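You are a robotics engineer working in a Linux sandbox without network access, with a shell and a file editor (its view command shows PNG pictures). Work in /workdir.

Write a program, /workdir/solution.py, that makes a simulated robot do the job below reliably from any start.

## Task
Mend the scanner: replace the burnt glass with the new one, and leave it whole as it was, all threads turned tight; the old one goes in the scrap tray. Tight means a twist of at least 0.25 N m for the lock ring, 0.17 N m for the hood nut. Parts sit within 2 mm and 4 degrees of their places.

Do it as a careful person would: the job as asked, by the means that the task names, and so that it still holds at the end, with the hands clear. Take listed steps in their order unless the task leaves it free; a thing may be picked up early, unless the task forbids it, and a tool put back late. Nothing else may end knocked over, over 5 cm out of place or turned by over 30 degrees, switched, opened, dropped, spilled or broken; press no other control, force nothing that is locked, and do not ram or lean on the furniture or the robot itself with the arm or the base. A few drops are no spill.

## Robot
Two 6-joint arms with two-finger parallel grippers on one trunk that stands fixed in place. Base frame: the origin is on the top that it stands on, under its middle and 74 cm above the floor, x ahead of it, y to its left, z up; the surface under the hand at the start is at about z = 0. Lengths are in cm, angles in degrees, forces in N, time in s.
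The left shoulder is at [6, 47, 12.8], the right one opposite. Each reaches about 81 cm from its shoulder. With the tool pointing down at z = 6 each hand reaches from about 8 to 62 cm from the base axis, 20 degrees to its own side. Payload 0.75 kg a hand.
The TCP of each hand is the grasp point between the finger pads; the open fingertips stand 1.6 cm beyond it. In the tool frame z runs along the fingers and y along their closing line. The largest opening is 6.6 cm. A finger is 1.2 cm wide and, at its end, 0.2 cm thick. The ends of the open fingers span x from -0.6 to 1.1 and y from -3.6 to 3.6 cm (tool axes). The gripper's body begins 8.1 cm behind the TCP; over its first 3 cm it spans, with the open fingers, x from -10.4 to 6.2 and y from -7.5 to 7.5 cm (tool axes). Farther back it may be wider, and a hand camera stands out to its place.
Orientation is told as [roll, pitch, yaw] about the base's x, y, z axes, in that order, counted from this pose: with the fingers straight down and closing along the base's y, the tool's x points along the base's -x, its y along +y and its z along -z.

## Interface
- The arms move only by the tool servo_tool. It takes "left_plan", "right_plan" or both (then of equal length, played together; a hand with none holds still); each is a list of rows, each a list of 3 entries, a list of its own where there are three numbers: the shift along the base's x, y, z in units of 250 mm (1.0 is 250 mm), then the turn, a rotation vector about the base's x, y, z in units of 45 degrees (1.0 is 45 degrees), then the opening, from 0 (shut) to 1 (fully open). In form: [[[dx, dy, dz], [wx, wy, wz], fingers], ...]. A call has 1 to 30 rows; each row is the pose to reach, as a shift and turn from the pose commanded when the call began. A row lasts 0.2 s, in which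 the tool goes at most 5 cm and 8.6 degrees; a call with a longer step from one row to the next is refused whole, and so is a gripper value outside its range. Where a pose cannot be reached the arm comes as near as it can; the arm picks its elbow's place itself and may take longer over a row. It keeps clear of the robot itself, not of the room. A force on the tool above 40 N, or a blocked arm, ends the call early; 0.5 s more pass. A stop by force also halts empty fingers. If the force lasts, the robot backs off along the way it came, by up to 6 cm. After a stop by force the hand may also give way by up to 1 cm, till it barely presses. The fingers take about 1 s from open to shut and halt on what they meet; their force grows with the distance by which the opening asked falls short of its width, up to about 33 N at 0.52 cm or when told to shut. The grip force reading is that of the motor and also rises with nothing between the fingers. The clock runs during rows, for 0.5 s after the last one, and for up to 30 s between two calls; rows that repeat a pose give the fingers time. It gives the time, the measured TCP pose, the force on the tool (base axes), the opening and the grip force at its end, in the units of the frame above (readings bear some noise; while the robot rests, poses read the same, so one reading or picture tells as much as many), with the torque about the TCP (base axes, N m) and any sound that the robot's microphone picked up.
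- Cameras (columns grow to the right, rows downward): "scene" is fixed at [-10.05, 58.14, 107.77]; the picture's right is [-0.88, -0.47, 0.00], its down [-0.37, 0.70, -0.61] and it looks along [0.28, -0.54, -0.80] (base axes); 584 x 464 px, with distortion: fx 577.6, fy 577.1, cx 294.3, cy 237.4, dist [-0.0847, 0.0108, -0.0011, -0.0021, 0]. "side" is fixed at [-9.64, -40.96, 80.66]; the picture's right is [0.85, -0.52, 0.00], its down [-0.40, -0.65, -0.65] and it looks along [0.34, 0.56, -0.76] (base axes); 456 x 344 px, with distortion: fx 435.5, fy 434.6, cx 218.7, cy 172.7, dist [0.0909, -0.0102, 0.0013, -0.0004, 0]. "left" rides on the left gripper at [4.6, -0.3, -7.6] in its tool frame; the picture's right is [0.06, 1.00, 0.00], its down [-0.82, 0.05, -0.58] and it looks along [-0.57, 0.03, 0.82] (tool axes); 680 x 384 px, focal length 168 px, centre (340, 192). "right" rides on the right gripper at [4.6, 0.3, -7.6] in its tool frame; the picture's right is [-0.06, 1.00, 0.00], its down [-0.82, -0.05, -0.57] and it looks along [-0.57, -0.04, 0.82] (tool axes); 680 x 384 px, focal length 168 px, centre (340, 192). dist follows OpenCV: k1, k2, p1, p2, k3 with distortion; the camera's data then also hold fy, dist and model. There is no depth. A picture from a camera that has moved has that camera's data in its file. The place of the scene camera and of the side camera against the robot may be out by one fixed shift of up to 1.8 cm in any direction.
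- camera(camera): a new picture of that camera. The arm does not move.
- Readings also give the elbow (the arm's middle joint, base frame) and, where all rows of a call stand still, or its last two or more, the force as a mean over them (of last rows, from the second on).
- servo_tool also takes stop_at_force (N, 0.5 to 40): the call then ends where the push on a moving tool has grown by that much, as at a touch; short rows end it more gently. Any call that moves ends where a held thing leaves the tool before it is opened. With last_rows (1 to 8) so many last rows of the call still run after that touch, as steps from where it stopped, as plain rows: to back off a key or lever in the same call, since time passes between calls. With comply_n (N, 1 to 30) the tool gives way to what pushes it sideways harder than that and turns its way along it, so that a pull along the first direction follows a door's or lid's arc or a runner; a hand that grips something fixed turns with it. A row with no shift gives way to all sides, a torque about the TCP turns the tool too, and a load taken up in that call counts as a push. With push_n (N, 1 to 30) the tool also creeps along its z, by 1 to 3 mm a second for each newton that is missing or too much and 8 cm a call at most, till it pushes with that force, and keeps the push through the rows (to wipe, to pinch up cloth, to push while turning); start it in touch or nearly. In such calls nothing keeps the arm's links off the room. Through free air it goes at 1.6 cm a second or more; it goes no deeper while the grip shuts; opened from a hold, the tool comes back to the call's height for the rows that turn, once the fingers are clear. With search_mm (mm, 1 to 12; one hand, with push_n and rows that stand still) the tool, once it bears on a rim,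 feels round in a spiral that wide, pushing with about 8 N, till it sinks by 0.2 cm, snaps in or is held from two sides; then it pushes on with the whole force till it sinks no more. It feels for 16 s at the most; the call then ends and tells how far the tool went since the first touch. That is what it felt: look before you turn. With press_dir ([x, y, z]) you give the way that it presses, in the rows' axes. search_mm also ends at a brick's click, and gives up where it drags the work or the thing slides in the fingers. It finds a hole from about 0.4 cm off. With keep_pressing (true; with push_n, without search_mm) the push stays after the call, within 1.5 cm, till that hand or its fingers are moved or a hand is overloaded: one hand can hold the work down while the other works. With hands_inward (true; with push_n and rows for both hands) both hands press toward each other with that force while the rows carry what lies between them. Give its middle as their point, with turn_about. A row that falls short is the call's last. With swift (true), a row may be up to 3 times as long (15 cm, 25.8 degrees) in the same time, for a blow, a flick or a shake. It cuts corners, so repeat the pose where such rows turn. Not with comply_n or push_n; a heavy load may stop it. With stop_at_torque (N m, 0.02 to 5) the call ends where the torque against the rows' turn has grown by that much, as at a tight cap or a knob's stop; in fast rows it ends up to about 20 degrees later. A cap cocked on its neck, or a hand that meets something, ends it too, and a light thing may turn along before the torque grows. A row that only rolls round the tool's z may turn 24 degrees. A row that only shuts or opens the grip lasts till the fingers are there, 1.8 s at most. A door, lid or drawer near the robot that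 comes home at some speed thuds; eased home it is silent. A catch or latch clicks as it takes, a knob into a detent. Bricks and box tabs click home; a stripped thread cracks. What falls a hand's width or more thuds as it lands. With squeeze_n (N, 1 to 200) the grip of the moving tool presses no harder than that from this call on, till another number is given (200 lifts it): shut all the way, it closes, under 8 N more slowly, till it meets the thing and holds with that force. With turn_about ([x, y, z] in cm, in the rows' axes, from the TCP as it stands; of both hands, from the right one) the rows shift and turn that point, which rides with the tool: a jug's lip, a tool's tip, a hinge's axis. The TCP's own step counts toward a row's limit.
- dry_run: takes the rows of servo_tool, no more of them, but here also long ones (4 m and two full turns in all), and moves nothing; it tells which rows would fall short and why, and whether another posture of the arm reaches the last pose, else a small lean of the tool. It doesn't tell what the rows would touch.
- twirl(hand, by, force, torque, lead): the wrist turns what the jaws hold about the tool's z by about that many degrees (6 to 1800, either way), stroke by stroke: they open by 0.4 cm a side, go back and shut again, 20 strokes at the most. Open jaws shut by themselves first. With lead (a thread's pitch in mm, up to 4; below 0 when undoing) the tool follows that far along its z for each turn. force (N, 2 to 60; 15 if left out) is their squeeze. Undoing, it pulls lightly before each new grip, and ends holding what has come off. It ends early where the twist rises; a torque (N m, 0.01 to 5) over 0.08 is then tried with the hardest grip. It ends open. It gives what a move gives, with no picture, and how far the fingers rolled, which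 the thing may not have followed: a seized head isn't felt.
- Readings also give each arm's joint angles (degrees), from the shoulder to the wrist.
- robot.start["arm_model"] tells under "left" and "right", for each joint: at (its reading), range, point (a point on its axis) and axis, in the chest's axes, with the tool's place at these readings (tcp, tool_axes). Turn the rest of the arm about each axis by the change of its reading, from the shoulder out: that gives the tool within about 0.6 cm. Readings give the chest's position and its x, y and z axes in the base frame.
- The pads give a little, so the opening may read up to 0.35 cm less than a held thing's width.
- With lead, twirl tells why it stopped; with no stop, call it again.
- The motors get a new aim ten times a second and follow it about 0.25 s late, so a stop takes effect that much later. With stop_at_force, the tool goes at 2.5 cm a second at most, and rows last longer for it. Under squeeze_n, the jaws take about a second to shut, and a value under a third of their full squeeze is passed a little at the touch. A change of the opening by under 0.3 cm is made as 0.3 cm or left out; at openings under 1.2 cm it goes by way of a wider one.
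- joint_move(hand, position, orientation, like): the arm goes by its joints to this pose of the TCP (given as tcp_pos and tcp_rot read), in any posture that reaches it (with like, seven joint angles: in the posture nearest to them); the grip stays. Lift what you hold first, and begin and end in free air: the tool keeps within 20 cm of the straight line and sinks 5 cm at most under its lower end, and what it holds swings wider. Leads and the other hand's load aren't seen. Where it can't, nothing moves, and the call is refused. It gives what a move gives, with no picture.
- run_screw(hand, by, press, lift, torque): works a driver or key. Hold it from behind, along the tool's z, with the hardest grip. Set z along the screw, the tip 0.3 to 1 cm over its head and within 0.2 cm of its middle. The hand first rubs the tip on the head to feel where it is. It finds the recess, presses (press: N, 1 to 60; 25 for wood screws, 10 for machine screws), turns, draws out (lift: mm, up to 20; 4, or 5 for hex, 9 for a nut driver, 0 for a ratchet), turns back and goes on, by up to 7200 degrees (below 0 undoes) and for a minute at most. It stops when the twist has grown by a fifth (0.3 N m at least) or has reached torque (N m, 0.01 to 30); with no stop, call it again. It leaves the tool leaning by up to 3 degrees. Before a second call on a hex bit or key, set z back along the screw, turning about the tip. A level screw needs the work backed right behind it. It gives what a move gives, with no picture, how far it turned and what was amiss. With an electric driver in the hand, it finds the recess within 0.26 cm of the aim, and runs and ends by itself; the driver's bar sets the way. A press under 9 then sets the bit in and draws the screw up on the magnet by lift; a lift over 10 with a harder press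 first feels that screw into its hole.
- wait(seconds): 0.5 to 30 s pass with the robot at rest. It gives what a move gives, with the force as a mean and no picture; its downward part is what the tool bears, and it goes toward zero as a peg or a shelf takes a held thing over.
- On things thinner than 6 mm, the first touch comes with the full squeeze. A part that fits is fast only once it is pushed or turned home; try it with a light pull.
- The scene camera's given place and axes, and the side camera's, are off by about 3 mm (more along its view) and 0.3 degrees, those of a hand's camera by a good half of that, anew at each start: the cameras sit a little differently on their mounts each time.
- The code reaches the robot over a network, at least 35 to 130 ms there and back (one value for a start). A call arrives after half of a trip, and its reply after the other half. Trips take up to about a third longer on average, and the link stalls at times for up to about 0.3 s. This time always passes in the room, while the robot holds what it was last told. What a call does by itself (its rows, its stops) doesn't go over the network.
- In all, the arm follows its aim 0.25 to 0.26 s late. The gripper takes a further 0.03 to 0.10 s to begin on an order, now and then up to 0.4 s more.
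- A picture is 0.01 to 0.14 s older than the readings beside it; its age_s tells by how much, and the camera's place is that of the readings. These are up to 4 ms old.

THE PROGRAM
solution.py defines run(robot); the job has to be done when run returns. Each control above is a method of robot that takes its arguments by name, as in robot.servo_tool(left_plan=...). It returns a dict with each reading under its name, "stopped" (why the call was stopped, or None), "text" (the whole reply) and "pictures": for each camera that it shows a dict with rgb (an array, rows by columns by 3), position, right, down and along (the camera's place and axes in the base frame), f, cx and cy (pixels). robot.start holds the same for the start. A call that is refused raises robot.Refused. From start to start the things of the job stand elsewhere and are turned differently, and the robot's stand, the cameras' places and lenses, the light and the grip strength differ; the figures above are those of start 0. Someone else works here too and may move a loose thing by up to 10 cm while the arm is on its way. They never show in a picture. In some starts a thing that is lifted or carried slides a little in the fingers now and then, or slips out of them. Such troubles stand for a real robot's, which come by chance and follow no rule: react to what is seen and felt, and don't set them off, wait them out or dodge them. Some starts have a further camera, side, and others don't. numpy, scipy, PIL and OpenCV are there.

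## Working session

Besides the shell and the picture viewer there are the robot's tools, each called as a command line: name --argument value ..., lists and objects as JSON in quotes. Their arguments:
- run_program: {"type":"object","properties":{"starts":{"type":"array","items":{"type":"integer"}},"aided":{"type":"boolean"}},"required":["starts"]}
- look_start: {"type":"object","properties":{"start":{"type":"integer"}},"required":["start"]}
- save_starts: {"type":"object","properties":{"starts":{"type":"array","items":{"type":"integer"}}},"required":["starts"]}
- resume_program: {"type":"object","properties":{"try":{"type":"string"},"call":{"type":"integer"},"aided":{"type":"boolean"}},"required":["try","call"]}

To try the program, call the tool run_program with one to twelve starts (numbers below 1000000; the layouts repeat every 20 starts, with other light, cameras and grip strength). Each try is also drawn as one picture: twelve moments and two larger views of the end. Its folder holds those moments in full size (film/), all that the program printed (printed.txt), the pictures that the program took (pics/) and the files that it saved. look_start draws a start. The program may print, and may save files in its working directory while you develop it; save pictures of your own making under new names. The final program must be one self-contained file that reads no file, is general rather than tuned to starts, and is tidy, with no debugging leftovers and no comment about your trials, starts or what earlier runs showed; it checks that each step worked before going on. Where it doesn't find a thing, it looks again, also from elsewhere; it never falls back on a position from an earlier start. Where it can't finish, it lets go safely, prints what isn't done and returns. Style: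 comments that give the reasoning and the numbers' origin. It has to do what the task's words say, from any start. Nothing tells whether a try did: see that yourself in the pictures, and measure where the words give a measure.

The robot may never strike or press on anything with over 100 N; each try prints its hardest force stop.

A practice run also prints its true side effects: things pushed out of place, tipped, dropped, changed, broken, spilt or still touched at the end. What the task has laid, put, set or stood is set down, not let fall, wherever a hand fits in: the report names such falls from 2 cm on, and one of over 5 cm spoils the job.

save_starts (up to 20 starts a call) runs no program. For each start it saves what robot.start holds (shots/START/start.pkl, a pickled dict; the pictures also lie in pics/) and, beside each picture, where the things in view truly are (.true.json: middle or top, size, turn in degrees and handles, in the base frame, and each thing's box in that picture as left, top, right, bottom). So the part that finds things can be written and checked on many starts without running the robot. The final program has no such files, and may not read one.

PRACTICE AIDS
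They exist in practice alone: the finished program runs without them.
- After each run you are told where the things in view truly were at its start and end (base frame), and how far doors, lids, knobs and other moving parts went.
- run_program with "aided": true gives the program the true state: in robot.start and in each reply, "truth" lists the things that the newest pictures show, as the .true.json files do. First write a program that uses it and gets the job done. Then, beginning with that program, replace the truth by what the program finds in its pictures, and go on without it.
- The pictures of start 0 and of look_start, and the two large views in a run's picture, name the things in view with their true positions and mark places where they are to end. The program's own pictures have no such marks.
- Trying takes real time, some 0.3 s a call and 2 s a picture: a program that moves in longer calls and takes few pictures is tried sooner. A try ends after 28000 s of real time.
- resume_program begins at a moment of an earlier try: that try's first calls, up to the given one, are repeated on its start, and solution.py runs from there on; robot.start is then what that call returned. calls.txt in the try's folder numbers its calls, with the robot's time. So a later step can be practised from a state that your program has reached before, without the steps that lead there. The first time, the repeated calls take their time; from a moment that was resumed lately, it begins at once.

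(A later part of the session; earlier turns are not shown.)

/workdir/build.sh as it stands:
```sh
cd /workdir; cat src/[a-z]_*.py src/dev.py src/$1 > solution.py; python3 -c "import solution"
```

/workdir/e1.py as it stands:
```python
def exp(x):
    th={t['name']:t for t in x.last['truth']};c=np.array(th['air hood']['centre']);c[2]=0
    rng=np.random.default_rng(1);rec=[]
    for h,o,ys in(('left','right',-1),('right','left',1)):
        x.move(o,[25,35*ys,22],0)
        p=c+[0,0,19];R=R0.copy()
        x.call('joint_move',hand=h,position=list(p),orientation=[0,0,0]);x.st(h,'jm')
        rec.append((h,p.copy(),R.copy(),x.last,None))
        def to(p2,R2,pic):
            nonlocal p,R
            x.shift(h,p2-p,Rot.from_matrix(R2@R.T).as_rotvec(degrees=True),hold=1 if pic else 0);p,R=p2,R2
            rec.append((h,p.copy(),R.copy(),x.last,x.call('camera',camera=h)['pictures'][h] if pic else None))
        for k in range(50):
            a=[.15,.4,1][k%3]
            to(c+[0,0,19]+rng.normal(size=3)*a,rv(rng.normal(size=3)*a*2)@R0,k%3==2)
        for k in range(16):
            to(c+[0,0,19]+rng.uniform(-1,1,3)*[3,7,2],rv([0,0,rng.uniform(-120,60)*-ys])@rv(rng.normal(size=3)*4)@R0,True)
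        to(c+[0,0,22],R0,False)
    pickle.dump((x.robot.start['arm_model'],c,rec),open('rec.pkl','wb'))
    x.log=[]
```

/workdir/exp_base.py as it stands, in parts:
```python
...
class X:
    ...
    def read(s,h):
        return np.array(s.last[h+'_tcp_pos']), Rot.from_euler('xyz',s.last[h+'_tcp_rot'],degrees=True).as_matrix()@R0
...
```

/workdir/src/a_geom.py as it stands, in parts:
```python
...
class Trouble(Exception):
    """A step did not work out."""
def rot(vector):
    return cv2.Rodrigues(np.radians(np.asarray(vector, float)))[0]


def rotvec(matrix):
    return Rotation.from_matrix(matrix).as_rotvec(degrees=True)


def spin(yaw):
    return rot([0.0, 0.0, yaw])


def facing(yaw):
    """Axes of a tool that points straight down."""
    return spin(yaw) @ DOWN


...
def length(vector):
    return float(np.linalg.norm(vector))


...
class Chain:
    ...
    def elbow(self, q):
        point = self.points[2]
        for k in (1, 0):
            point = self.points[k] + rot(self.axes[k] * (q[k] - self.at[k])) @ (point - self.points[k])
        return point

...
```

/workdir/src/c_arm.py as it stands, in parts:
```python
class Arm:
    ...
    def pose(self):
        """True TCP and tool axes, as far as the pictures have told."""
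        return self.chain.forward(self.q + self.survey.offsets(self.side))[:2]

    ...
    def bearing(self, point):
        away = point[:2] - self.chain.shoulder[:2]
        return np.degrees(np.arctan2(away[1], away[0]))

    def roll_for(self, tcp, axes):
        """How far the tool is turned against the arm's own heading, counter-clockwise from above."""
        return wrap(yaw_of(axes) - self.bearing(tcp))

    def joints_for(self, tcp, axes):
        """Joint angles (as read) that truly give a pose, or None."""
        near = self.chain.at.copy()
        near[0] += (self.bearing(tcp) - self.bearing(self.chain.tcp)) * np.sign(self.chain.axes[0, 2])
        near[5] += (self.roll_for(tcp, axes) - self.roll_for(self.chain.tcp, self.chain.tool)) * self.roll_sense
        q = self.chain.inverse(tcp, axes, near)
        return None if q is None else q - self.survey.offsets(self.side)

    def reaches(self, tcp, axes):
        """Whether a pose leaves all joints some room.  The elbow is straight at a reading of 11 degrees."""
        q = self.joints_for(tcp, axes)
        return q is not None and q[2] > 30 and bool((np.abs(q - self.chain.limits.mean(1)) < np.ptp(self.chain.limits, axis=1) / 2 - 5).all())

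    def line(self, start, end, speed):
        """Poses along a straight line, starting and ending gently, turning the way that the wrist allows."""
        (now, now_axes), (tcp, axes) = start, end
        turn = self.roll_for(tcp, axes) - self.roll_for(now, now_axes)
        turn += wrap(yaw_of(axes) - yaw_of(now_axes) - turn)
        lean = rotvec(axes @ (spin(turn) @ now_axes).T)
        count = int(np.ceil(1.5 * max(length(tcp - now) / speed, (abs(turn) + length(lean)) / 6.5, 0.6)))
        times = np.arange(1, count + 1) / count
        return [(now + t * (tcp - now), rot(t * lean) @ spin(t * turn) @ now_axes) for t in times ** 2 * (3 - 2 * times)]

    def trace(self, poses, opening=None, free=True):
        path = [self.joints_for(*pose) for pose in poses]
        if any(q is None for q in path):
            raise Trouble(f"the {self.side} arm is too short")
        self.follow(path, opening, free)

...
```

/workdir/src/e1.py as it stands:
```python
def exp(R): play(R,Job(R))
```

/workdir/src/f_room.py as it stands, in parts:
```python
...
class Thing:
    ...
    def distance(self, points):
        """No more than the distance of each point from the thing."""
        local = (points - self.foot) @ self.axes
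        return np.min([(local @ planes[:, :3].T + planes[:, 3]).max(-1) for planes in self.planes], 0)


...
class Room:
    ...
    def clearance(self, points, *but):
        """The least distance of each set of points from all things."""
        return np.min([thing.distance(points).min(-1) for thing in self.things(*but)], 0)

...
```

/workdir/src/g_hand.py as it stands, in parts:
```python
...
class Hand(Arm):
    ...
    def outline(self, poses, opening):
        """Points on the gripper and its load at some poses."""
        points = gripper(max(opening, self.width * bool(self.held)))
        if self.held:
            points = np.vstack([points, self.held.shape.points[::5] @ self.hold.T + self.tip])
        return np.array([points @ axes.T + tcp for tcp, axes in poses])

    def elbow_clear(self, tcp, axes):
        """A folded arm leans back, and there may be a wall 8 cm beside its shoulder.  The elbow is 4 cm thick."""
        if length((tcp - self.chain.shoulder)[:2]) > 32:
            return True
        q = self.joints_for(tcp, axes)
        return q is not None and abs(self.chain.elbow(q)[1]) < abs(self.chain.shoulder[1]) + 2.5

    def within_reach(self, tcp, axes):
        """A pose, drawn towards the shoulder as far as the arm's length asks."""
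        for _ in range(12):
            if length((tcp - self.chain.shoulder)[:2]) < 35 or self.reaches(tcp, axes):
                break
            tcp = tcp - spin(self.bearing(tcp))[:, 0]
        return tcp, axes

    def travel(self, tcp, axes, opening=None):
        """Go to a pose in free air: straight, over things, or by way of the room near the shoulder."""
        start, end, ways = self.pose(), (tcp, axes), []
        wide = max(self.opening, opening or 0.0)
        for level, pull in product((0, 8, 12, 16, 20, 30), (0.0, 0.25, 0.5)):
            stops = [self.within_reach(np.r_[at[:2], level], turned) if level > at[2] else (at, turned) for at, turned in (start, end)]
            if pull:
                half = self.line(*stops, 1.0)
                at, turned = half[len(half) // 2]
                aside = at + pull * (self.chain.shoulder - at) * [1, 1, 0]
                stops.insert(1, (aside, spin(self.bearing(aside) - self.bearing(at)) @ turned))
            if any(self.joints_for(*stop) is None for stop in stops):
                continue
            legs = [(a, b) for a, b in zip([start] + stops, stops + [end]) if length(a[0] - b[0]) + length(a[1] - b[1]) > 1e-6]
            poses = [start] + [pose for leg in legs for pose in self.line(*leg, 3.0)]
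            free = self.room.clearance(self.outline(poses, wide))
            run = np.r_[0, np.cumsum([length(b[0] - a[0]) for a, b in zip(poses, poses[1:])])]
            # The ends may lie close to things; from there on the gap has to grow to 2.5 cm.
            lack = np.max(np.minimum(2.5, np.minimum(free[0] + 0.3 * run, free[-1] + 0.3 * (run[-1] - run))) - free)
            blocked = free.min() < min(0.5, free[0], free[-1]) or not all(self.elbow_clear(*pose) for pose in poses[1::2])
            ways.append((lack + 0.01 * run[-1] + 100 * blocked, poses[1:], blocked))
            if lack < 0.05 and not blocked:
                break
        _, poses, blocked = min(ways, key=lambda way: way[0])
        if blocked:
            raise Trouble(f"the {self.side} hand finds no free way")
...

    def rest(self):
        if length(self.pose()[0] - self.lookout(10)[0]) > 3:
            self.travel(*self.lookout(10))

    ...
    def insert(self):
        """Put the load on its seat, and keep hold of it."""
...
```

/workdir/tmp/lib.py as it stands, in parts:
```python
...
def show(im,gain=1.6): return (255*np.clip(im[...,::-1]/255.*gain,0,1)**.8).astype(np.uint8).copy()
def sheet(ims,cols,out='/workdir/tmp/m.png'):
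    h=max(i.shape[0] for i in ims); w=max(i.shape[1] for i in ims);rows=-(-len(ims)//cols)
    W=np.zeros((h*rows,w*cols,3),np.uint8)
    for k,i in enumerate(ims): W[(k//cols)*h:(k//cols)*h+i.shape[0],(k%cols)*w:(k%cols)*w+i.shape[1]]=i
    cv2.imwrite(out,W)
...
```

```bash
cd /workdir; cat > tmp/ed.py <<'E'
def sub(f,old,new,cnt=1):
    f='/workdir/src/'+f;s=open(f).read();assert s.count(old)>=1,(f,old);open(f,'w').write(s.replace(old,new,cnt))
def cut(f,a,b,new):
    f='/workdir/src/'+f;s=open(f).read();i=s.index(a);j=s.index(b,i) if b else len(s);open(f,'w').write(s[:i]+new+s[j:])
E
python3 - <<'E'
import sys;sys.path.insert(0,'/workdir/tmp')
from ed import *
cut('c_arm.py','    def line(','    def trace(','''    def polar(self, point):
        """Bearing, distance from the shoulder's axis, and height."""
        return np.array([self.bearing(point), length((point - self.chain.shoulder)[:2]), point[2]])

    def unpolar(self, bearing, radius, height):
        return np.r_[self.chain.shoulder[:2], height] + spin(bearing) @ [radius, 0, 0]

    def line(self, start, end, speed):
        """Poses along an arc round the shoulder that starts and ends gently.  The wrist rolls evenly."""
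        (now, now_axes), (tcp, axes) = start, end
        first, change = self.polar(now), self.polar(tcp) - self.polar(now)
        turn = change[0] + self.roll_for(tcp, axes) - self.roll_for(now, now_axes)
        lean = rotvec(axes @ (spin(turn) @ now_axes).T)
        way = length(change * [np.radians(first[1] + max(change[1], 0)), 1, 1])
        count = int(np.ceil(1.5 * max(way / speed, (abs(turn) + length(lean)) / 6.5, 0.6)))
        times = np.arange(1, count + 1) / count
        return [(self.unpolar(*first + t * change), rot(t * lean) @ spin(t * turn) @ now_axes)
                for t in times ** 2 * (3 - 2 * times)]

''')
cut('g_hand.py','    def elbow_clear(','    def rest(','''    def elbow_clear(self, tcp, axes):
        """A folded arm leans back, towards the wall.  Its elbow stands out by 3 cm."""
        if self.polar(tcp)[1] > 32 or self.room.walls.foot is None:
            return True
        q = self.joints_for(tcp, axes)
        return q is not None and self.room.walls.distance(self.chain.elbow(q)) > 5.5

    def within_reach(self, tcp, axes):
        """A pose, drawn in or out as far as the arm's length and its elbow ask."""
        outward = spin(self.bearing(tcp))[:, 0]
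        for _ in range(12):
            if self.polar(tcp)[1] > 35 and not self.reaches(tcp, axes):
                tcp = tcp - outward
            elif not self.elbow_clear(tcp, axes):
                tcp = tcp + outward
            else:
                break
        return tcp, axes

    def travel(self, tcp, axes, opening=None):
        """Go to a pose in free air: directly, over things, or by way of the room near the shoulder."""
        start, end, ways = self.pose(), (tcp, axes), []
        wide = max(self.opening, opening or 0.0)
        for level, pull in product((0, 8, 12, 16, 20, 30), (0.0, 0.25, 0.5)):
            stops = [self.within_reach(np.r_[at[:2], level], turned) if level > at[2] else (at, turned) for at, turned in (start, end)]
            if pull:
                half = self.line(*stops, 1.0)
                at, turned = half[len(half) // 2]
                stops.insert(1, self.within_reach(self.unpolar(*self.polar(at) * [1, 1 - pull, 1]), turned))
            if any(self.joints_for(*stop) is None for stop in stops):
                continue
            legs = [(a, b) for a, b in zip([start] + stops, stops + [end]) if length(a[0] - b[0]) + length(a[1] - b[1]) > 1e-6]
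            poses = [start] + [pose for leg in legs for pose in self.line(*leg, 3.0)]
            free = self.room.clearance(self.outline(poses, wide))
            run = np.r_[0, np.cumsum([length(b[0] - a[0]) for a, b in zip(poses, poses[1:])])]
            # The ends may lie close to things; from there on the gap has to grow to 2.5 cm.
            lack = np.max(np.minimum(2.5, np.minimum(free[0] + 0.3 * run, free[-1] + 0.3 * (run[-1] - run))) - free)
            blocked = free.min() < min(0.5, free[0], free[-1]) or not all(self.elbow_clear(*pose) for pose in poses[3::2])
            ways.append((lack + 0.01 * run[-1] + 100 * blocked, poses[1:], blocked))
            if lack < 0.05 and not blocked:
                break
        _, poses, blocked = min(ways, key=lambda way: way[0])
        if blocked:
            raise Trouble(f"the {self.side} hand finds no free way")
        if poses:
            self.trace(poses, opening)

    def lookout(self, turn, radius=28.0, height=31.0):
        """A pose in front of the shoulder, turned towards the table's middle; by default above the leaflet."""
        heading = turn if self.side == "right" else -turn
        return self.unpolar(heading, radius, height), facing(heading)

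''')
E
./build.sh e1.py; cd tmp; time python3 mock.py 2>/dev/null | cut -c1-330
```

```text
0 169 1468 5 l:hood(24,21) r:hood(14,-9) l:hood(12,11) l:lock(37,15) l:seal(30,25) r:burnt(24,-16) l:new l:seal l:hood
1 172 1539 6 l:hood(27,11) r:hood(19,-22) r:hood(7,-15) r:lock(27,-25) r:seal(-2,-22) r:burnt(37,-36) l:new r:seal r:hood
2 175 1639 7 l:hood(6,20) r:hood(3,-16) l:hood(-1,16) l:lock(25,25) l:seal(27,34) r:burnt(14,-21) l:new l:seal l:hood
3 179 1526 7 l:hood(27,26) l:hood(10,13) l:hood(9,22) l:lock(34,28) l:seal(27,34) l:burnt(17,-7) r:burnt(24,-22) l:new l:seal l:hood
4 171 1524 6 l:hood(24,17) r:hood(24,-16) l:hood(12,11) l:lock(20,23) l:seal(5,20) r:burnt(45,-25) l:new l:seal l:hood
5 174 1653 7 l:hood(21,15) r:hood(15,-16) l:hood(-0,14) l:lock(15,22) l:seal(22,26) r:burnt(35,-25) l:new l:seal l:hood
6 178 1444 6 l:hood(30,26) l:hood(18,1) l:hood(17,13) l:lock(21,28) l:seal(33,32) l:burnt(15,-5) r:burnt(31,-20) l:new l:seal l:hood
7 170 1521 6 l:hood(30,21) r:hood(18,-5) l:hood(12,5) l:lock(17,17) l:seal(24,25) r:burnt(30,-17) l:new l:seal l:hood
8 173 1665 7 l:hood(12,16) r:hood(19,-16) l:hood(3,16) l:lock(16,23) l:seal(25,23) r:burnt(20,-31) l:new l:seal l:hood
9 175 1614 7 l:hood(15,22) r:hood(14,-12) l:hood(-0,14) l:lock(25,19) l:seal(21,27) r:burnt(26,-21) l:new l:seal l:hood
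10 178 1568 8 l:hood(18,26) l:hood(24,26) l:hood(30,44) l:lock(24,34) l:seal(6,26) l:burnt(16,-7) r:burnt(29,-18) l:new l:seal l:hood
11 174 1483 7 l:hood(3,20) l:hood(24,26) l:hood(-5,16) l:lock(24,34) l:seal(0,27) l:burnt(17,-7) r:burnt(30,-21) l:new l:seal l:hood
12 179 1527 8 l:hood(18,26) l:hood(28,4) l:hood(2,17) l:lock(27,25) l:seal(-6,26) l:burnt(17,-7) r:burnt(31,-22) l:new l:seal l:hood
13 169 1463 6 l:hood(24,21) r:hood(24,-12) l:hood(12,11) l:lock(18,26) l:seal(27,28) r:burnt(42,-13) l:new l:seal l:hood
14 170 1509 5 l:hood(33,17) r:hood(35,-16) l:hood(22,2) l:lock(43,17) l:seal(24,17) r:burnt(47,-32) l:new l:seal l:hood
15 172 1533 6 l:hood(24,17) r:hood(15,-15) l:hood(37,11) l:lock(13,13) l:seal(18,22) r:burnt(28,-19) l:new l:seal l:hood
16 165 1395 7 l:hood(19,26) l:hood(7,22) l:hood(-1,20) l:lock(22,34) l:seal(30,50) r:burnt(17,-12) l:new l:seal l:hood
17 178 1516 7 l:hood(24,26) l:hood(37,17) l:hood(33,29) l:lock(14,25) l:seal(3,16) l:burnt(17,-7) r:burnt(20,-22) l:new l:seal l:hood
18 168 1455 4 l:hood(27,17) r:hood(30,-16) l:hood(17,1) l:lock(19,17) l:seal(10,14) r:burnt(29,-34) l:new l:seal l:hood
19 175 1560 7 l:hood(18,22) r:hood(5,-16) l:hood(0,16) l:lock(22,27) l:seal(27,35) r:burnt(14,-21) l:new l:seal l:hood
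real	2m7.740s
user	2m6.391s
sys	0m0.920s
```

run_program --starts '[2,3,5,6,7,8,9,10,11,12,13,14]' --aided true

```text
start 2: the program ran to its end; ended at 1061 s after 602 calls; force stops 0; side effects: none; picture: runs/018_start2/film.png
truly, at the start (base frame, cm): new glass middle [17.2, 23.1, 0.8], turned 24.0 degrees; seal ring middle [14.5, 5.0, 8.8], turned -90.0 degrees; air hood middle [14.5, 5.0, 9.4], turned -90.0 degrees; lock ring middle [14.5, 5.0, 8.3], turned -90.0 degrees; hood nut middle [14.5, 12.0, 8.0], turned -90.0 degrees; hood nut middle [14.5, -2.0, 8.0], turned -90.0 degrees; burnt glass middle [14.5, 5.0, 8.0], turned -90.0 degrees; scrap tray top [13.8, -20.8, 0.4], turned -100.0 degrees; leaflet middle [37.5, 8.1, 13.3], turned -108.0 degrees; scrap tray middle [13.8, -20.8, 1.3], turned -100.0 degrees
truly, at the end (base frame, cm): new glass middle [14.5, 5.0, 8.0], turned 6.0 degrees; seal ring middle [14.6, 4.9, 8.8], turned -105.0 degrees; air hood middle [14.5, 5.1, 9.4], turned -90.0 degrees; lock ring middle [14.5, 5.0, 8.3], turned -134.0 degrees; hood nut middle [14.5, 12.0, 8.0], turned 178.0 degrees; hood nut middle [14.5, -2.0, 8.0], turned -13.0 degrees; burnt glass middle [13.8, -20.4, 1.2], turned -60.0 degrees; scrap tray top [13.8, -20.6, 0.4], turned -100.0 degrees; leaflet middle [37.5, 8.1, 13.3], turned -108.0 degrees; scrap tray middle [13.8, -20.6, 1.3], turned -100.0 degrees
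the hood nut sits askew in the fingers; trying again

start 3: the program ran to its end; ended at 1019 s after 561 calls; force stops 0; side effects: none; picture: runs/018_start3/film.png
truly, at the start (base frame, cm): new glass middle [18.3, 28.1, 0.8], turned 143.0 degrees; seal ring middle [24.5, 10.0, 8.8], turned -90.0 degrees; air hood middle [24.5, 10.0, 9.4], turned -90.0 degrees; lock ring middle [24.5, 10.0, 8.3], turned -90.0 degrees; hood nut middle [24.5, 17.0, 8.0], turned -90.0 degrees; hood nut middle [24.5, 3.0, 8.0], turned -90.0 degrees; burnt glass middle [24.5, 10.0, 8.0], turned -90.0 degrees; scrap tray top [24.0, -22.3, 0.4], turned -67.0 degrees; leaflet middle [50.9, 16.4, 13.3], turned -96.0 degrees; scrap tray middle [24.0, -22.3, 1.3], turned -67.0 degrees
truly, at the end (base frame, cm): new glass middle [24.5, 10.1, 8.0], turned 146.0 degrees; air hood middle [24.6, 9.9, 9.4], turned -90.0 degrees; lock ring middle [24.5, 10.0, 8.3], turned -72.0 degrees; hood nut middle [24.5, 17.0, 8.0], turned -58.0 degrees; hood nut middle [24.5, 3.0, 8.0], turned 147.0 degrees; burnt glass middle [24.6, -22.3, 1.2], turned -149.0 degrees; scrap tray top [24.1, -22.2, 0.4], turned -67.0 degrees; scrap tray middle [24.1, -22.2, 1.3], turned -67.0 degrees; leaflet middle [50.9, 16.4, 13.3], turned -96.0 degrees
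the seal ring is not where it was; trying again

start 5: the program ran to its end; ended at 848 s after 613 calls; force stops 0; side effects: none; picture: runs/018_start5/film.png
truly, at the start (base frame, cm): new glass middle [11.0, 13.7, 0.8], turned -162.0 degrees; seal ring middle [14.5, 0.0, 8.8], turned -90.0 degrees; air hood middle [14.5, 0.0, 9.4], turned -90.0 degrees; lock ring middle [14.5, 0.0, 8.3], turned -90.0 degrees; hood nut middle [14.5, 7.0, 8.0], turned -90.0 degrees; hood nut middle [14.5, -7.0, 8.0], turned -90.0 degrees; burnt glass middle [14.5, 0.0, 8.0], turned -90.0 degrees; scrap tray top [35.0, -25.0, 0.4], turned -86.0 degrees; leaflet middle [38.9, 16.8, 13.3], turned -101.0 degrees; scrap tray middle [35.0, -25.0, 1.3], turned -86.0 degrees
truly, at the end (base frame, cm): new glass middle [14.5, 0.0, 8.0], turned -131.0 degrees; seal ring middle [14.6, -0.1, 8.8], turned -151.0 degrees; air hood middle [2.1, 14.4, 3.2], turned 43.0 degrees; lock ring middle [14.5, 0.0, 8.3], turned 2.0 degrees; hood nut middle [20.4, 15.8, 1.4], turned -17.0 degrees; hood nut middle [13.7, -15.8, 1.4], turned 19.0 degrees; burnt glass middle [34.9, -25.2, 1.2], turned -106.0 degrees; scrap tray top [35.0, -25.0, 0.4], turned -86.0 degrees; scrap tray middle [35.0, -25.0, 1.3], turned -86.0 degrees; leaflet middle [38.9, 16.8, 13.3], turned -101.0 degrees
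the lock ring sits askew in the fingers; trying again
the left hand cannot bring the hood to its seat; trying again
there is no room for the hood; trying again
there is no room for the hood; trying again
there is no room for the hood; trying again
there is no room for the hood
STOPPED gave up

start 6: the program ran to its end; ended at 375 s after 220 calls; force stops 1, the hardest at 41 N; side effects: ln lock is still touched; picture: runs/018_start6/film.png
truly, at the start (base frame, cm): new glass middle [11.7, 22.7, 0.8], turned -103.0 degrees; seal ring middle [29.5, 10.0, 8.8], turned -90.0 degrees; air hood middle [29.5, 10.0, 9.4], turned -90.0 degrees; lock ring middle [29.5, 10.0, 8.3], turned -90.0 degrees; hood nut middle [29.5, 17.0, 8.0], turned -90.0 degrees; hood nut middle [29.5, 3.0, 8.0], turned -90.0 degrees; burnt glass middle [29.5, 10.0, 8.0], turned -90.0 degrees; scrap tray top [31.3, -20.1, 0.4], turned -111.0 degrees; leaflet middle [53.4, 23.9, 13.3], turned -71.0 degrees; scrap tray middle [31.3, -20.1, 1.3], turned -111.0 degrees
truly, at the end (base frame, cm): new glass middle [11.7, 22.7, 0.8], turned -103.0 degrees; seal ring middle [29.4, 10.1, 8.8], turned -89.0 degrees; air hood middle [14.7, 10.6, 3.2], turned -121.0 degrees; lock ring middle [22.5, 28.6, 1.3], turned 155.0 degrees; hood nut middle [29.9, 26.9, 1.4], turned -37.0 degrees; hood nut middle [17.5, -0.2, 1.4], turned -114.0 degrees; burnt glass middle [29.5, 10.0, 8.0], turned -90.0 degrees; scrap tray top [31.3, -20.1, 0.4], turned -111.0 degrees; leaflet middle [53.4, 23.9, 13.3], turned -71.0 degrees; scrap tray middle [31.3, -20.1, 1.3], turned -111.0 degrees
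nothing bears the lock ring; trying again
STOPPED stopped in row 1 (left hand): the force on the tool passed its limit at 41 N (the readings are from after the stop); the commanded pose is now the measured one

start 7: the program ran to its end; ended at 996 s after 558 calls; force stops 0; side effects: none; picture: runs/018_start7/film.png
truly, at the start (base frame, cm): new glass middle [20.5, 9.0, 0.8], turned -71.0 degrees; seal ring middle [29.5, 5.0, 8.8], turned -90.0 degrees; air hood middle [29.5, 5.0, 9.4], turned -90.0 degrees; lock ring middle [29.5, 5.0, 8.3], turned -90.0 degrees; hood nut middle [29.5, 12.0, 8.0], turned -90.0 degrees; hood nut middle [29.5, -2.0, 8.0], turned -90.0 degrees; burnt glass middle [29.5, 5.0, 8.0], turned -90.0 degrees; scrap tray top [29.6, -16.6, 0.4], turned -148.0 degrees; scrap tray middle [29.6, -16.6, 1.3], turned -148.0 degrees; leaflet middle [54.4, 18.2, 13.3], turned -91.0 degrees
truly, at the end (base frame, cm): new glass middle [29.6, 5.0, 8.0], turned -118.0 degrees; seal ring middle [29.6, 5.0, 8.8], turned -106.0 degrees; air hood middle [29.6, 5.1, 9.4], turned -90.0 degrees; lock ring middle [29.5, 5.0, 8.3], turned 32.0 degrees; hood nut middle [29.5, 12.0, 8.0], turned -64.0 degrees; hood nut middle [29.5, -2.0, 8.0], turned 9.0 degrees; burnt glass middle [30.3, -16.2, 1.2], turned -90.0 degrees; scrap tray top [29.7, -16.6, 0.4], turned -148.0 degrees; leaflet middle [54.4, 18.2, 13.3], turned -91.0 degrees; scrap tray middle [29.7, -16.6, 1.3], turned -148.0 degrees
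the seal ring does not sit right; trying again

start 8: the program ran to its end; ended at 896 s after 553 calls; force stops 0; side effects: none; picture: runs/018_start8/film.png
truly, at the start (base frame, cm): new glass middle [21.2, 16.2, 0.8], turned 74.0 degrees; seal ring middle [19.5, 0.0, 8.8], turned -90.0 degrees; air hood middle [19.5, 0.0, 9.4], turned -90.0 degrees; lock ring middle [19.5, 0.0, 8.3], turned -90.0 degrees; hood nut middle [19.5, 7.0, 8.0], turned -90.0 degrees; hood nut middle [19.5, -7.0, 8.0], turned -90.0 degrees; burnt glass middle [19.5, 0.0, 8.0], turned -90.0 degrees; scrap tray top [19.9, -31.1, 0.4], turned -78.0 degrees; leaflet middle [45.0, 1.1, 13.3], turned -81.0 degrees; scrap tray middle [19.9, -31.1, 1.3], turned -78.0 degrees
truly, at the end (base frame, cm): new glass middle [19.5, -0.1, 8.0], turned 85.0 degrees; seal ring middle [19.5, 0.0, 8.8], turned -90.0 degrees; air hood middle [19.5, 0.0, 9.4], turned -90.0 degrees; lock ring middle [19.5, 0.0, 8.3], turned 63.0 degrees; hood nut middle [14.6, 17.5, 1.4], turned 129.0 degrees; hood nut middle [14.8, -14.5, 1.4], turned 160.0 degrees; burnt glass middle [19.8, -31.1, 1.2], turned -91.0 degrees; scrap tray top [19.9, -31.1, 0.4], turned -78.0 degrees; scrap tray middle [19.9, -31.1, 1.3], turned -78.0 degrees; leaflet middle [45.0, 1.1, 13.3], turned -81.0 degrees
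the seal ring does not go onto its seat; trying again
stopped in row 6 (right hand): the held thing left the tool; the commanded pose is now the measured one; trying again
the hood nut is not where it was; trying again
the hood nut is not where it was; trying again
the hood nut is not where it was; trying again
the hood nut is not where it was
STOPPED gave up

start 9: the program ran to its end; ended at 969 s after 565 calls; force stops 0; side effects: none; picture: runs/018_start9/film.png
truly, at the start (base frame, cm): new glass middle [13.0, 32.7, 0.8], turned 48.0 degrees; air hood middle [14.5, 5.0, 9.4], turned -90.0 degrees; lock ring middle [14.5, 5.0, 8.3], turned -90.0 degrees; hood nut middle [14.5, 12.0, 8.0], turned -90.0 degrees; hood nut middle [14.5, -2.0, 8.0], turned -90.0 degrees; burnt glass middle [14.5, 5.0, 8.0], turned -90.0 degrees; scrap tray top [25.9, -21.2, 0.4], turned -92.0 degrees; leaflet middle [43.0, 20.2, 13.3], turned -87.0 degrees; scrap tray middle [25.9, -21.2, 1.3], turned -92.0 degrees
truly, at the end (base frame, cm): new glass middle [14.5, 4.9, 8.0], turned 63.0 degrees; air hood middle [14.6, 5.0, 9.4], turned -90.0 degrees; lock ring middle [14.5, 5.0, 8.3], turned -180.0 degrees; hood nut middle [14.5, 12.0, 8.0], turned -21.0 degrees; hood nut middle [14.5, -2.0, 8.0], turned -30.0 degrees; burnt glass middle [26.1, -21.2, 1.2], turned -90.0 degrees; scrap tray top [26.0, -21.1, 0.4], turned -92.0 degrees; leaflet middle [43.0, 20.2, 13.3], turned -87.0 degrees; scrap tray middle [26.0, -21.1, 1.3], turned -92.0 degrees

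start 10: the program ran to its end; ended at 441 s after 281 calls; force stops 0; side effects: ln burnt was dropped, not set down; picture: runs/018_start10/film.png
truly, at the start (base frame, cm): new glass middle [0.9, 19.3, 0.8], turned -155.0 degrees; air hood middle [14.5, 10.0, 9.4], turned -90.0 degrees; lock ring middle [14.5, 10.0, 8.3], turned -90.0 degrees; hood nut middle [14.5, 17.0, 8.0], turned -90.0 degrees; hood nut middle [14.5, 3.0, 8.0], turned -90.0 degrees; burnt glass middle [14.5, 10.0, 8.0], turned -90.0 degrees; scrap tray top [29.4, -18.3, 0.4], turned -104.0 degrees; leaflet middle [39.5, 13.8, 13.3], turned -94.0 degrees; scrap tray middle [29.4, -18.3, 1.3], turned -104.0 degrees
truly, at the end (base frame, cm): new glass middle [0.9, 19.3, 0.8], turned -155.0 degrees; seal ring middle [22.2, 31.9, 0.5], turned -135.0 degrees; air hood middle [31.3, 44.2, 3.2], turned -151.0 degrees; lock ring middle [-6.5, 13.7, 1.3], turned 19.0 degrees; hood nut middle [18.9, 26.3, 1.4], turned -12.0 degrees; hood nut middle [25.6, 25.6, 1.4], turned 90.0 degrees; burnt glass middle [3.0, -7.0, 0.8], turned -60.0 degrees; scrap tray top [29.4, -18.3, 0.4], turned -104.0 degrees; leaflet middle [39.5, 13.8, 13.3], turned -94.0 degrees; scrap tray middle [29.4, -18.3, 1.3], turned -104.0 degrees
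stopped in row 4 (left hand): the held thing left the tool; the commanded pose is now the measured one; trying again
stopped in row 6 (left hand): the held thing left the tool; the commanded pose is now the measured one; trying again
stopped in row 15 (left hand): the held thing left the tool; the commanded pose is now the measured one; trying again
neither hand can get at the burnt glass; trying again
neither hand can get at the burnt glass; trying again
neither hand can get at the burnt glass; trying again
neither hand can get at the burnt glass
STOPPED gave up

start 11: the program ran to its end; ended at 1019 s after 580 calls; force stops 0; side effects: none; picture: runs/018_start11/film.png
truly, at the start (base frame, cm): new glass middle [14.8, 26.6, 0.8], turned -142.0 degrees; air hood middle [14.5, 10.0, 9.4], turned -90.0 degrees; lock ring middle [14.5, 10.0, 8.3], turned -90.0 degrees; hood nut middle [14.5, 17.0, 8.0], turned -90.0 degrees; hood nut middle [14.5, 3.0, 8.0], turned -90.0 degrees; burnt glass middle [14.5, 10.0, 8.0], turned -90.0 degrees; scrap tray top [29.9, -21.3, 0.4], turned -110.0 degrees; leaflet middle [38.7, 15.7, 13.3], turned -101.0 degrees; scrap tray middle [29.9, -21.3, 1.3], turned -110.0 degrees
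truly, at the end (base frame, cm): new glass middle [14.5, 9.9, 8.0], turned -96.0 degrees; air hood middle [14.5, 9.9, 9.4], turned -90.0 degrees; lock ring middle [14.5, 10.0, 8.3], turned -72.0 degrees; hood nut middle [14.5, 17.0, 8.0], turned 109.0 degrees; hood nut middle [14.5, 3.0, 8.0], turned -34.0 degrees; burnt glass middle [29.8, -20.9, 1.2], turned -147.0 degrees; scrap tray top [29.9, -21.2, 0.4], turned -110.0 degrees; leaflet middle [38.7, 15.7, 13.3], turned -101.0 degrees; scrap tray middle [29.9, -21.2, 1.3], turned -110.0 degrees

start 12: the program ran to its end; ended at 1005 s after 619 calls; force stops 0; side effects: none; picture: runs/018_start12/film.png
truly, at the start (base frame, cm): new glass middle [23.7, 34.9, 0.8], turned -151.0 degrees; air hood middle [14.5, 10.0, 9.4], turned -90.0 degrees; lock ring middle [14.5, 10.0, 8.3], turned -90.0 degrees; hood nut middle [14.5, 17.0, 8.0], turned -90.0 degrees; hood nut middle [14.5, 3.0, 8.0], turned -90.0 degrees; scrap tray top [31.3, -21.8, 0.4], turned -77.0 degrees; leaflet middle [43.6, 24.8, 13.3], turned -91.0 degrees; scrap tray middle [31.3, -21.8, 1.3], turned -77.0 degrees
truly, at the end (base frame, cm): air hood middle [14.6, 9.9, 9.4], turned -90.0 degrees; lock ring middle [14.5, 10.0, 8.3], turned -180.0 degrees; hood nut middle [14.5, 17.0, 8.0], turned -47.0 degrees; hood nut middle [14.5, 3.0, 8.0], turned 171.0 degrees; burnt glass middle [31.6, -21.7, 1.2], turned -164.0 degrees; scrap tray top [31.3, -21.8, 0.4], turned -77.0 degrees; leaflet middle [43.6, 24.8, 13.3], turned -91.0 degrees; scrap tray middle [31.3, -21.8, 1.3], turned -77.0 degrees

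start 13: the program ran to its end; ended at 1029 s after 649 calls; force stops 0; side effects: ln nut1 is still touched; picture: runs/018_start13/film.png
truly, at the start (base frame, cm): new glass middle [31.8, 33.8, 0.8], turned 56.0 degrees; air hood middle [24.5, 5.0, 9.4], turned -90.0 degrees; lock ring middle [24.5, 5.0, 8.3], turned -90.0 degrees; hood nut middle [24.5, 12.0, 8.0], turned -90.0 degrees; hood nut middle [24.5, -2.0, 8.0], turned -90.0 degrees; burnt glass middle [24.5, 5.0, 8.0], turned -90.0 degrees; scrap tray top [43.0, -14.1, 0.4], turned -122.0 degrees; leaflet middle [46.8, 18.8, 13.3], turned -89.0 degrees
truly, at the end (base frame, cm): new glass middle [24.4, 5.0, 8.0], turned 175.0 degrees; seal ring middle [24.4, 5.0, 8.8], turned -76.0 degrees; air hood middle [24.6, 5.1, 9.4], turned -90.0 degrees; lock ring middle [24.5, 5.0, 8.3], turned -41.0 degrees; hood nut middle [36.4, 25.6, 1.7], turned -123.0 degrees; hood nut middle [24.5, -2.0, 8.0], turned -170.0 degrees; burnt glass middle [43.0, -13.8, 1.2], turned -103.0 degrees; scrap tray top [43.0, -14.1, 0.4], turned -122.0 degrees; scrap tray middle [43.0, -14.1, 1.3], turned -122.0 degrees; leaflet middle [46.9, 18.8, 13.3], turned -89.0 degrees
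stopped in row 4 (left hand): the held thing left the tool; the commanded pose is now the measured one; trying again
nothing bears the lock ring; trying again
the fingers do not hold the burnt glass; trying again
stopped in row 6 (left hand): the held thing left the tool; the commanded pose is now the measured one; trying again
the thread of the hood nut does not take; trying again
stopped in row 1 (left hand): the held thing left the tool; the commanded pose is now the measured one; trying again
stopped in row 8 (left hand): the held thing left the tool; the commanded pose is now the measured one; trying again
the left hand finds no free way; trying again
STOPPED the left hand finds no free way

start 14: the program ran to its end; ended at 1024 s after 570 calls; force stops 0; side effects: none; picture: runs/018_start14/film.png
truly, at the start (base frame, cm): new glass middle [27.0, 27.0, 0.8], turned -175.0 degrees; seal ring middle [34.5, 0.0, 8.8], turned -90.0 degrees; air hood middle [34.5, 0.0, 9.4], turned -90.0 degrees; lock ring middle [34.5, 0.0, 8.3], turned -90.0 degrees; hood nut middle [34.5, 7.0, 8.0], turned -90.0 degrees; hood nut middle [34.5, -7.0, 8.0], turned -90.0 degrees; burnt glass middle [34.5, 0.0, 8.0], turned -90.0 degrees; scrap tray top [47.3, -32.2, 0.4], turned -80.0 degrees; leaflet middle [60.5, 7.3, 13.3], turned -96.0 degrees; scrap tray middle [47.3, -32.2, 1.3], turned -80.0 degrees
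truly, at the end (base frame, cm): new glass middle [34.5, -0.1, 8.0], turned -177.0 degrees; seal ring middle [34.5, -0.1, 8.8], turned -105.0 degrees; air hood middle [34.4, 0.0, 9.4], turned -90.0 degrees; lock ring middle [34.5, 0.0, 8.3], turned -13.0 degrees; hood nut middle [34.5, 7.0, 8.0], turned -52.0 degrees; hood nut middle [34.5, -7.0, 8.0], turned 8.0 degrees; burnt glass middle [47.6, -32.4, 1.2], turned -118.0 degrees; scrap tray top [47.3, -32.2, 0.4], turned -80.0 degrees; scrap tray middle [47.3, -32.2, 1.3], turned -80.0 degrees
```

```bash
cd /workdir; cat > ctx.sh <<'E'
# ctx.sh run pattern before after
grep -v "^ \[" runs/$1/log.txt | grep -v "^[0-9]* *!! [a-z_]* \['hardest" | grep -B${3:-4} -A${4:-8} -- "$2" | sed -E 's/ \[[-0-9. ]+\] \[ ?-?[0-9.]+ +-?[0-9.]+ +-?[0-9.]+ +-?[0-9.]+ +-?[0-9.]+ +-?[0-9.]+ *\]$//; s/  +/ /g; s/; the commanded pose is now the measured one//' | cut -c1-${5:-330}
E
chmod +x ctx.sh; ./ctx.sh 018_start13 PRINT 5 7
```

```text
58 park l t=104.5 real=113
59 travel l [23.89 21.68 6.4 ] [-0.4 -0.3 90.2] F [-0.2 -0.9 0.9] T -0.05 w 2.23
60 see 0 tip [0.15 0.03 3.25] hold [-0.58 -0.26] mid [23.88 21.55 4.55] rel [-0.89 16.66 4.55] TRUE [23.7 21.8 4.6] tilt 0 yaw -27.0
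60 set_down l [24. 21.5 0. ] [[-0. -1. 0. ]
61 !! servo_tool ['stopped in row 4 (left hand): the held thing left the tool']
61 PRINT stopped in row 4 (left hand): the held thing left the tool; trying again
63 TRUTH [('new glass', [31.8, 33.8, 0.8], 0), ('air hood', [24.5, 5.0, 9.4], 0), ('lock ring', [24.5, 5.0, 8.3], 0), ('hood nut', [23.8, 21.6, 1.4], 0), ('hood nut', [24.5, -2.0, 8.0], 0), ('burnt glass', [24.5, 5.0, 8.0], 0), ('leaflet', [46.8, 18.8, 13.3], 0), ('scrap tray', [43.0, -14.1, 1.3], 0)]
63 recover l t=110.0 real=123
64 grip 1.5 l [24.13 21.43 4.42] [-0.5 -0.2 89.9] F [ 0.2 -0.2 1.2] T -0.02 w 1.5
65 recover r t=115.1 real=125
67 travel l [21.31 25.25 18.21] [ 0.2 -1.1 -54.6] F [-1.5 -0.5 -0.9] T 0.05 w 1.5
68 see 0 l [21.31 25.25 18.21] [ 0.2 -1.1 -54.6] F [-1.5 -0.5 -0.9] T 0.05 w 1.5
68 spot hood nut 1.0 [24. 21.5 0. ] 0 TRUE [23.8 21.6 1.4] tilt 0 yaw -29.0
--
197 park l t=357.0 real=343
200 travel l [18.17 26.17 6.2 ] [ -0.5 -0.7 -30. ] F [-1.1 -0.3 1.1] T 0.03 w 5.24
201 see 0 tip [0.11 0. 2.85] hold [ 0.79 -0.36] mid [18.07 26.21 4.6 ] rel [-6.7 21.26 4.6 ] TRUE [17.9 26.3 4.6] tilt 1 yaw -18.0
201 set_down l [18. 26. 0.] [[-0.87 0.5 -0.02]
212 lower False [18.15 25.83 -1.16] rel [-6.62 20.88 -1.16] [-3.6 5.8 37.9]
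212 PRINT nothing bears the lock ring; trying again
214 TRUTH [('new glass', [31.8, 33.8, 0.8], 0), ('seal ring', [24.5, 5.0, 8.8], 0), ('air hood', [11.8, 11.1, 3.2], 0), ('lock ring', [17.8, 26.0, 1.3], 0), ('hood nut', [23.8, 21.6, 1.4], 0), ('hood nut', [25.4, -11.4, 1.4], 0), ('burnt glass', [24.5, 5.0, 8.1], 0), ('leaflet', [46.8, 18.8, 13.3], 0), ('scrap tray', [43.0, -14.
214 recover l t=377.6 real=371
216 weak fit 0.45
216 see 0 tip [0.2 0.02 2.56] hold [-3.97 -0.43] mid [18.66 25.11 5.73] rel [-6.11 20.16 5.73] TRUE [18.3 25.3 6.6] tilt 2 yaw -18.0
216 park l t=382.1 real=375
218 travel l [18.56 25.08 7.03] [ -1.4 -6.2 -60.1] F [ 0.4 -1.3 -0.8] T 0.1 w 5.24
219 weak fit 0.38
--
256 travel l [35.23 41.47 30.46] [ -3.4 -1. -12.2] F [-2. 0.2 -1.8] T 0.04 w 5.59
256 pick r burnt glass t=434.5 real=421
258 travel r [24.64 4.81 11.21] [-0.3 0.8 44.7] F [-2.4 -5. -1.6] T 0.07 w 5.15
259 see 4 r [24.46 4.58 11.36] [-0.3 1.3 44.5] F [-2.4 -5. -1.6] T 0.07 w 5.15
262 grip 0.0 r [24.56 4.65 9.3 ] [ 0.1 -0.3 44.9] F [ 1.4 2.8 -1. ] T 0.04 w 4.44
262 PRINT the fingers do not hold the burnt glass; trying again
264 TRUTH [('new glass', [31.8, 33.8, 0.8], 0), ('seal ring', [26.7, 27.7, 0.5], 0), ('air hood', [11.8, 11.1, 3.2], 0), ('lock ring', [17.7, 26.2, 1.3], 0), ('hood nut', [23.8, 21.6, 1.4], 0), ('hood nut', [25.4, -11.4, 1.4], 0), ('burnt glass', [24.6, 5.0, 8.1], 0), ('leaflet', [46.8, 18.8, 13.3], 0), ('scrap tray', [43.0, -14
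264 recover l t=447.0 real=433
264 recover r t=447.0 real=433
265 grip 5.94 r [24.61 4.75 9.33] [ 0.2 -0.5 44.9] F [1.6 4.4 0.2] T 0.04 w 5.93
266 pick r burnt glass t=452.0 real=435
267 travel r [24.63 4.75 12.15] [ 0. -0.3 44.4] F [0.5 1.1 1.2] T 0.09 w 5.17
268 see 4 r [24.61 4.71 12.17] [ 0. -0.2 44.3] F [0.5 1.1 1.2] T 0.09 w 5.17
--
349 settle off [-0.09 0.1 -0.15]
350 see 0 l [18.11 25.55 4.93] [ -0.2 -0. -60.2] F [ 1. -0.1 2.4] T -0.06 w 6.6
350 behold [18.18 25.48 0.18] 0.3 -156.0 rel [-6.79 21.02 0.18] TRUE [17.7 26.2 1.3] tilt 0 yaw -49.0
355 grip 0.0 l [18.19 25.51 2.89] [ -0.4 -0.6 -60. ] F [-1.4 0.3 -0.2] T 0.03 w 5.24
356 !! servo_tool ['stopped in row 6 (left hand): the held thing left the tool']
356 PRINT stopped in row 6 (left hand): the held thing left the tool; trying again
358 TRUTH [('new glass', [24.5, 4.9, 8.1], 0), ('seal ring', [24.5, 4.9, 8.8], 0), ('air hood', [11.8, 11.1, 3.2], 0), ('lock ring', [17.8, 26.2, 1.3], 0), ('hood nut', [23.8, 21.6, 1.4], 0), ('hood nut', [25.4, -11.4, 1.4], 0), ('burnt glass', [43.0, -13.8, 1.2], 0), ('leaflet', [46.8, 18.8, 13.3], 0), ('scrap tray', [43.0, -14
358 recover l t=572.5 real=565
359 grip 3.0 l [18.42 25.34 5.51] [ -0.1 -1. -59.9] F [-0.1 -0.1 -0.3] T -0.01 w 2.99
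360 recover r t=577.7 real=567
362 travel l [16.91 28.19 18.19] [ 0.1 -0. -60.4] F [-0.1 -0.2 -1.5] T 0.01 w 2.99
363 see 0 l [16.91 28.19 18.19] [ 0.1 -0. -60.4] F [-0.1 -0.2 -1.5] T 0.01 w 2.99
363 spot lock ring 1.0 [18.5 25.25 0. ] 0 TRUE [17.8 26.2 1.3] tilt 0 yaw -46.0
--
511 weak fit 0.41
511 see 3 tip [ 0.24 -0.04 3.27] hold [-2.05 0.32] mid [24.85 -2.25 8.65] rel [ 0.25 -6.66 8.65] TRUE [24.7 -1.8 8.7] tilt 14 yaw 11.0
511 start_thread r t=791.5 real=869
512 turn -139 False roll -159.96 tw 0.09 r [24.62 -2.83 10.51] [ 0.2 -0.6 -94.2] F [-1.2 -5.5 1.7] T 0.09 w 2.25
513 pull True r [24.68 -2.59 11.31] [ 0.5 -0.4 -94. ] F [-1. -2.7 -2.9] T -0.05 w 2.23
513 PRINT the thread of the hood nut does not take; trying again
515 TRUTH [('new glass', [24.4, 5.0, 8.0], 0), ('seal ring', [24.4, 5.0, 8.8], 0), ('air hood', [24.6, 5.1, 9.4], 0), ('lock ring', [24.5, 5.0, 8.3], 0), ('hood nut', [23.8, 21.6, 1.4], 0), ('hood nut', [24.6, -1.8, 9.6], 7), ('burnt glass', [43.0, -13.8, 1.2], 0), ('scrap tray', [43.0, -14.1, 1.3], 0), ('leaflet', [46.8, 18.8, 
515 recover l t=795.2 real=881
515 recover r t=795.2 real=881
517 see 1 tip [ 0.23 -0.02 3.3 ] hold [-3.06 0.17] mid [24.83 -2.24 10.2 ] rel [ 0.22 -6.65 10.2 ] TRUE [24.8 -1.7 10.2] tilt 8 yaw -128.0
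517 park r t=797.9 real=884
518 travel r [ 24.35 -12.73 6.67] [ 0.6 -3. -90.2] F [0.1 0.8 0.7] T 0.01 w 2.23
519 see 0 tip [ 0.28 -0.02 3.29] hold [-4.4 0.13] mid [ 24.35 -12.66 4.76] rel [ -0.14 -17.07 4.76] TRUE [ 24.4 -12.1 4.8] tilt 5 yaw -124.0
--
607 grip 0.0 l [24.24 20.89 3.4 ] [ 0.4 -0.4 -59.9] F [ 0. -0.7 0.2] T 0.01 w 2.25
609 weak fit 0.36
609 see 0 tip [0.65 0.05 3.58] hold [-0.62 0.28] mid [23.96 21.49 3.76] rel [-0.9 17.07 3.76] TRUE [23.7 21.5 1.5] tilt 12 yaw -29.0
609 insert l t=980.0 real=1134
610 !! servo_tool ['stopped in row 1 (left hand): the held thing left the tool']
610 PRINT stopped in row 1 (left hand): the held thing left the tool; trying again
612 TRUTH [('new glass', [24.4, 5.0, 8.0], 0), ('air hood', [24.6, 5.1, 9.4], 0), ('lock ring', [24.5, 5.0, 8.3], 0), ('hood nut', [23.3, 21.5, 1.4], 0), ('hood nut', [24.5, -2.0, 8.0], 0), ('burnt glass', [43.0, -13.8, 1.2], 0), ('leaflet', [46.8, 18.8, 13.3], 0), ('scrap tray', [43.0, -14.1, 1.3], 0)]
612 recover l t=980.9 real=1139
613 grip 1.5 l [24.31 20.85 6.18] [ 0.5 -0.7 -59.8] F [1. 0. 0.1] T 0.01 w 1.5
614 recover r t=985.9 real=1142
615 travel l [21.33 25.13 18.26] [ 0.2 0.2 -55. ] F [-0.3 -0.3 -1. ] T -0.04 w 1.5
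616 see 0 l [21.33 25.13 18.26] [ 0.2 0.2 -55. ] F [-0.3 -0.3 -1. ] T -0.04 w 1.5
616 spot hood nut 1.0 [23.75 21. 0. ] 0 TRUE [23.3 21.5 1.4] tilt 0 yaw -29.0
--
620 behold [23.74 20.8 0.09] 0.0 -0.0 rel [-1.11 16.38 0.09] TRUE [23.3 21.5 1.4] tilt 0 yaw -29.0
622 grip 0.0 l [23.83 20.74 3.34] [ 0.4 -0.1 -59.9] F [ 1.5 -1.5 -0.4] T 0.0 w 2.23
624 see 0 tip [ 0.12 -0. 3.26] hold [-0.12 0.39] mid [23.81 20.86 3.87] rel [-1.04 16.44 3.87] TRUE [23.4 21.5 3.8] tilt 0 yaw -28.0
624 insert l t=996.3 real=1156
625 !! servo_tool ['heard: thud', 'stopped in row 8 (left hand): the held thing left the tool']
625 PRINT stopped in row 8 (left hand): the held thing left the tool; trying again
627 TRUTH [('new glass', [24.4, 5.0, 8.0], 0), ('air hood', [24.6, 5.1, 9.4], 0), ('lock ring', [24.5, 5.0, 8.3], 0), ('hood nut', [36.4, 25.6, 1.7], 119), ('hood nut', [24.5, -2.0, 8.0], 0), ('burnt glass', [43.0, -13.8, 1.2], 0), ('leaflet', [46.9, 18.8, 13.3], 0), ('scrap tray', [43.0, -14.1, 1.3], 0)]
627 recover l t=998.6 real=1165
628 grip 1.5 l [24.15 19.12 15.69] [ 0.3 0. -58.1] F [ 0.1 -0.6 -0.7] T 0.03 w 1.5
629 recover r t=1002.8 real=1167
630 travel l [21.39 23.39 18.33] [ 0.2 -0.4 -56.7] F [ 1.9 -2. -0.2] T -0.03 w 1.5
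631 see 0 l [21.39 23.39 18.33] [ 0.2 -0.4 -56.7] F [ 1.9 -2. -0.2] T -0.03 w 1.5
631 spot hood nut 0.0 [24. 19.25 0. ] 0 TRUE [36.4 25.6 1.7] tilt 119 yaw -123.0
--
639 see 3 l [24.49 -2.56 11.55] [ 0.2 0.1 -45.6] F [-2.3 5. -0.9] T -0.04 w 3.8
639 behold [24.49 -2.45 6.57] 0.9 -0.0 rel [-0.06 -6.92 6.57] TRUE [24.5 -2. 8. ] tilt 0 yaw -170.0
643 grip 0.0 l [24.49 -2.52 10.02] [ -0.2 0. -45.5] F [-2. 0.7 0.7] T 0.03 w 2.23
645 see 2 tip [-0.03 0.02 3.56] hold [-0.14 -0.36] mid [24.48 -2.46 8.01] rel [-0.07 -6.92 8.01] TRUE [24.5 -2. 8. ] tilt 0 yaw -170.0
645 insert l t=1025.1 real=1197
645 PRINT the left hand finds no free way; trying again
647 TRUTH [('new glass', [24.4, 5.0, 8.0], 0), ('seal ring', [24.4, 5.0, 8.8], 0), ('air hood', [24.6, 5.1, 9.4], 0), ('lock ring', [24.5, 5.0, 8.3], 0), ('hood nut', [36.4, 25.6, 1.7], 119), ('hood nut', [24.5, -2.0, 8.0], 0), ('burnt glass', [43.0, -13.8, 1.2], 0), ('scrap tray', [43.0, -14.1, 1.3], 0), ('leaflet', [46.9, 18.8
647 recover l t=1025.1 real=1204
649 see 2 tip [-0.09 0.04 3.73] hold [ 0.55 -0.38] mid [24.48 -2.4 8.07] rel [-0.07 -6.87 8.07] TRUE [24.5 -2. 8. ] tilt 0 yaw -170.0
649 park l t=1028.8 real=1209
649 PRINT STOPPED the left hand finds no free way
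649 STOPPED the left hand finds no free way
```

```bash
cd /workdir; ./ctx.sh 018_start10 "left the tool; try" 6 2 420; echo ------; ./ctx.sh 018_start8 "left the tool; try" 6 16 420
```

```text
------
```

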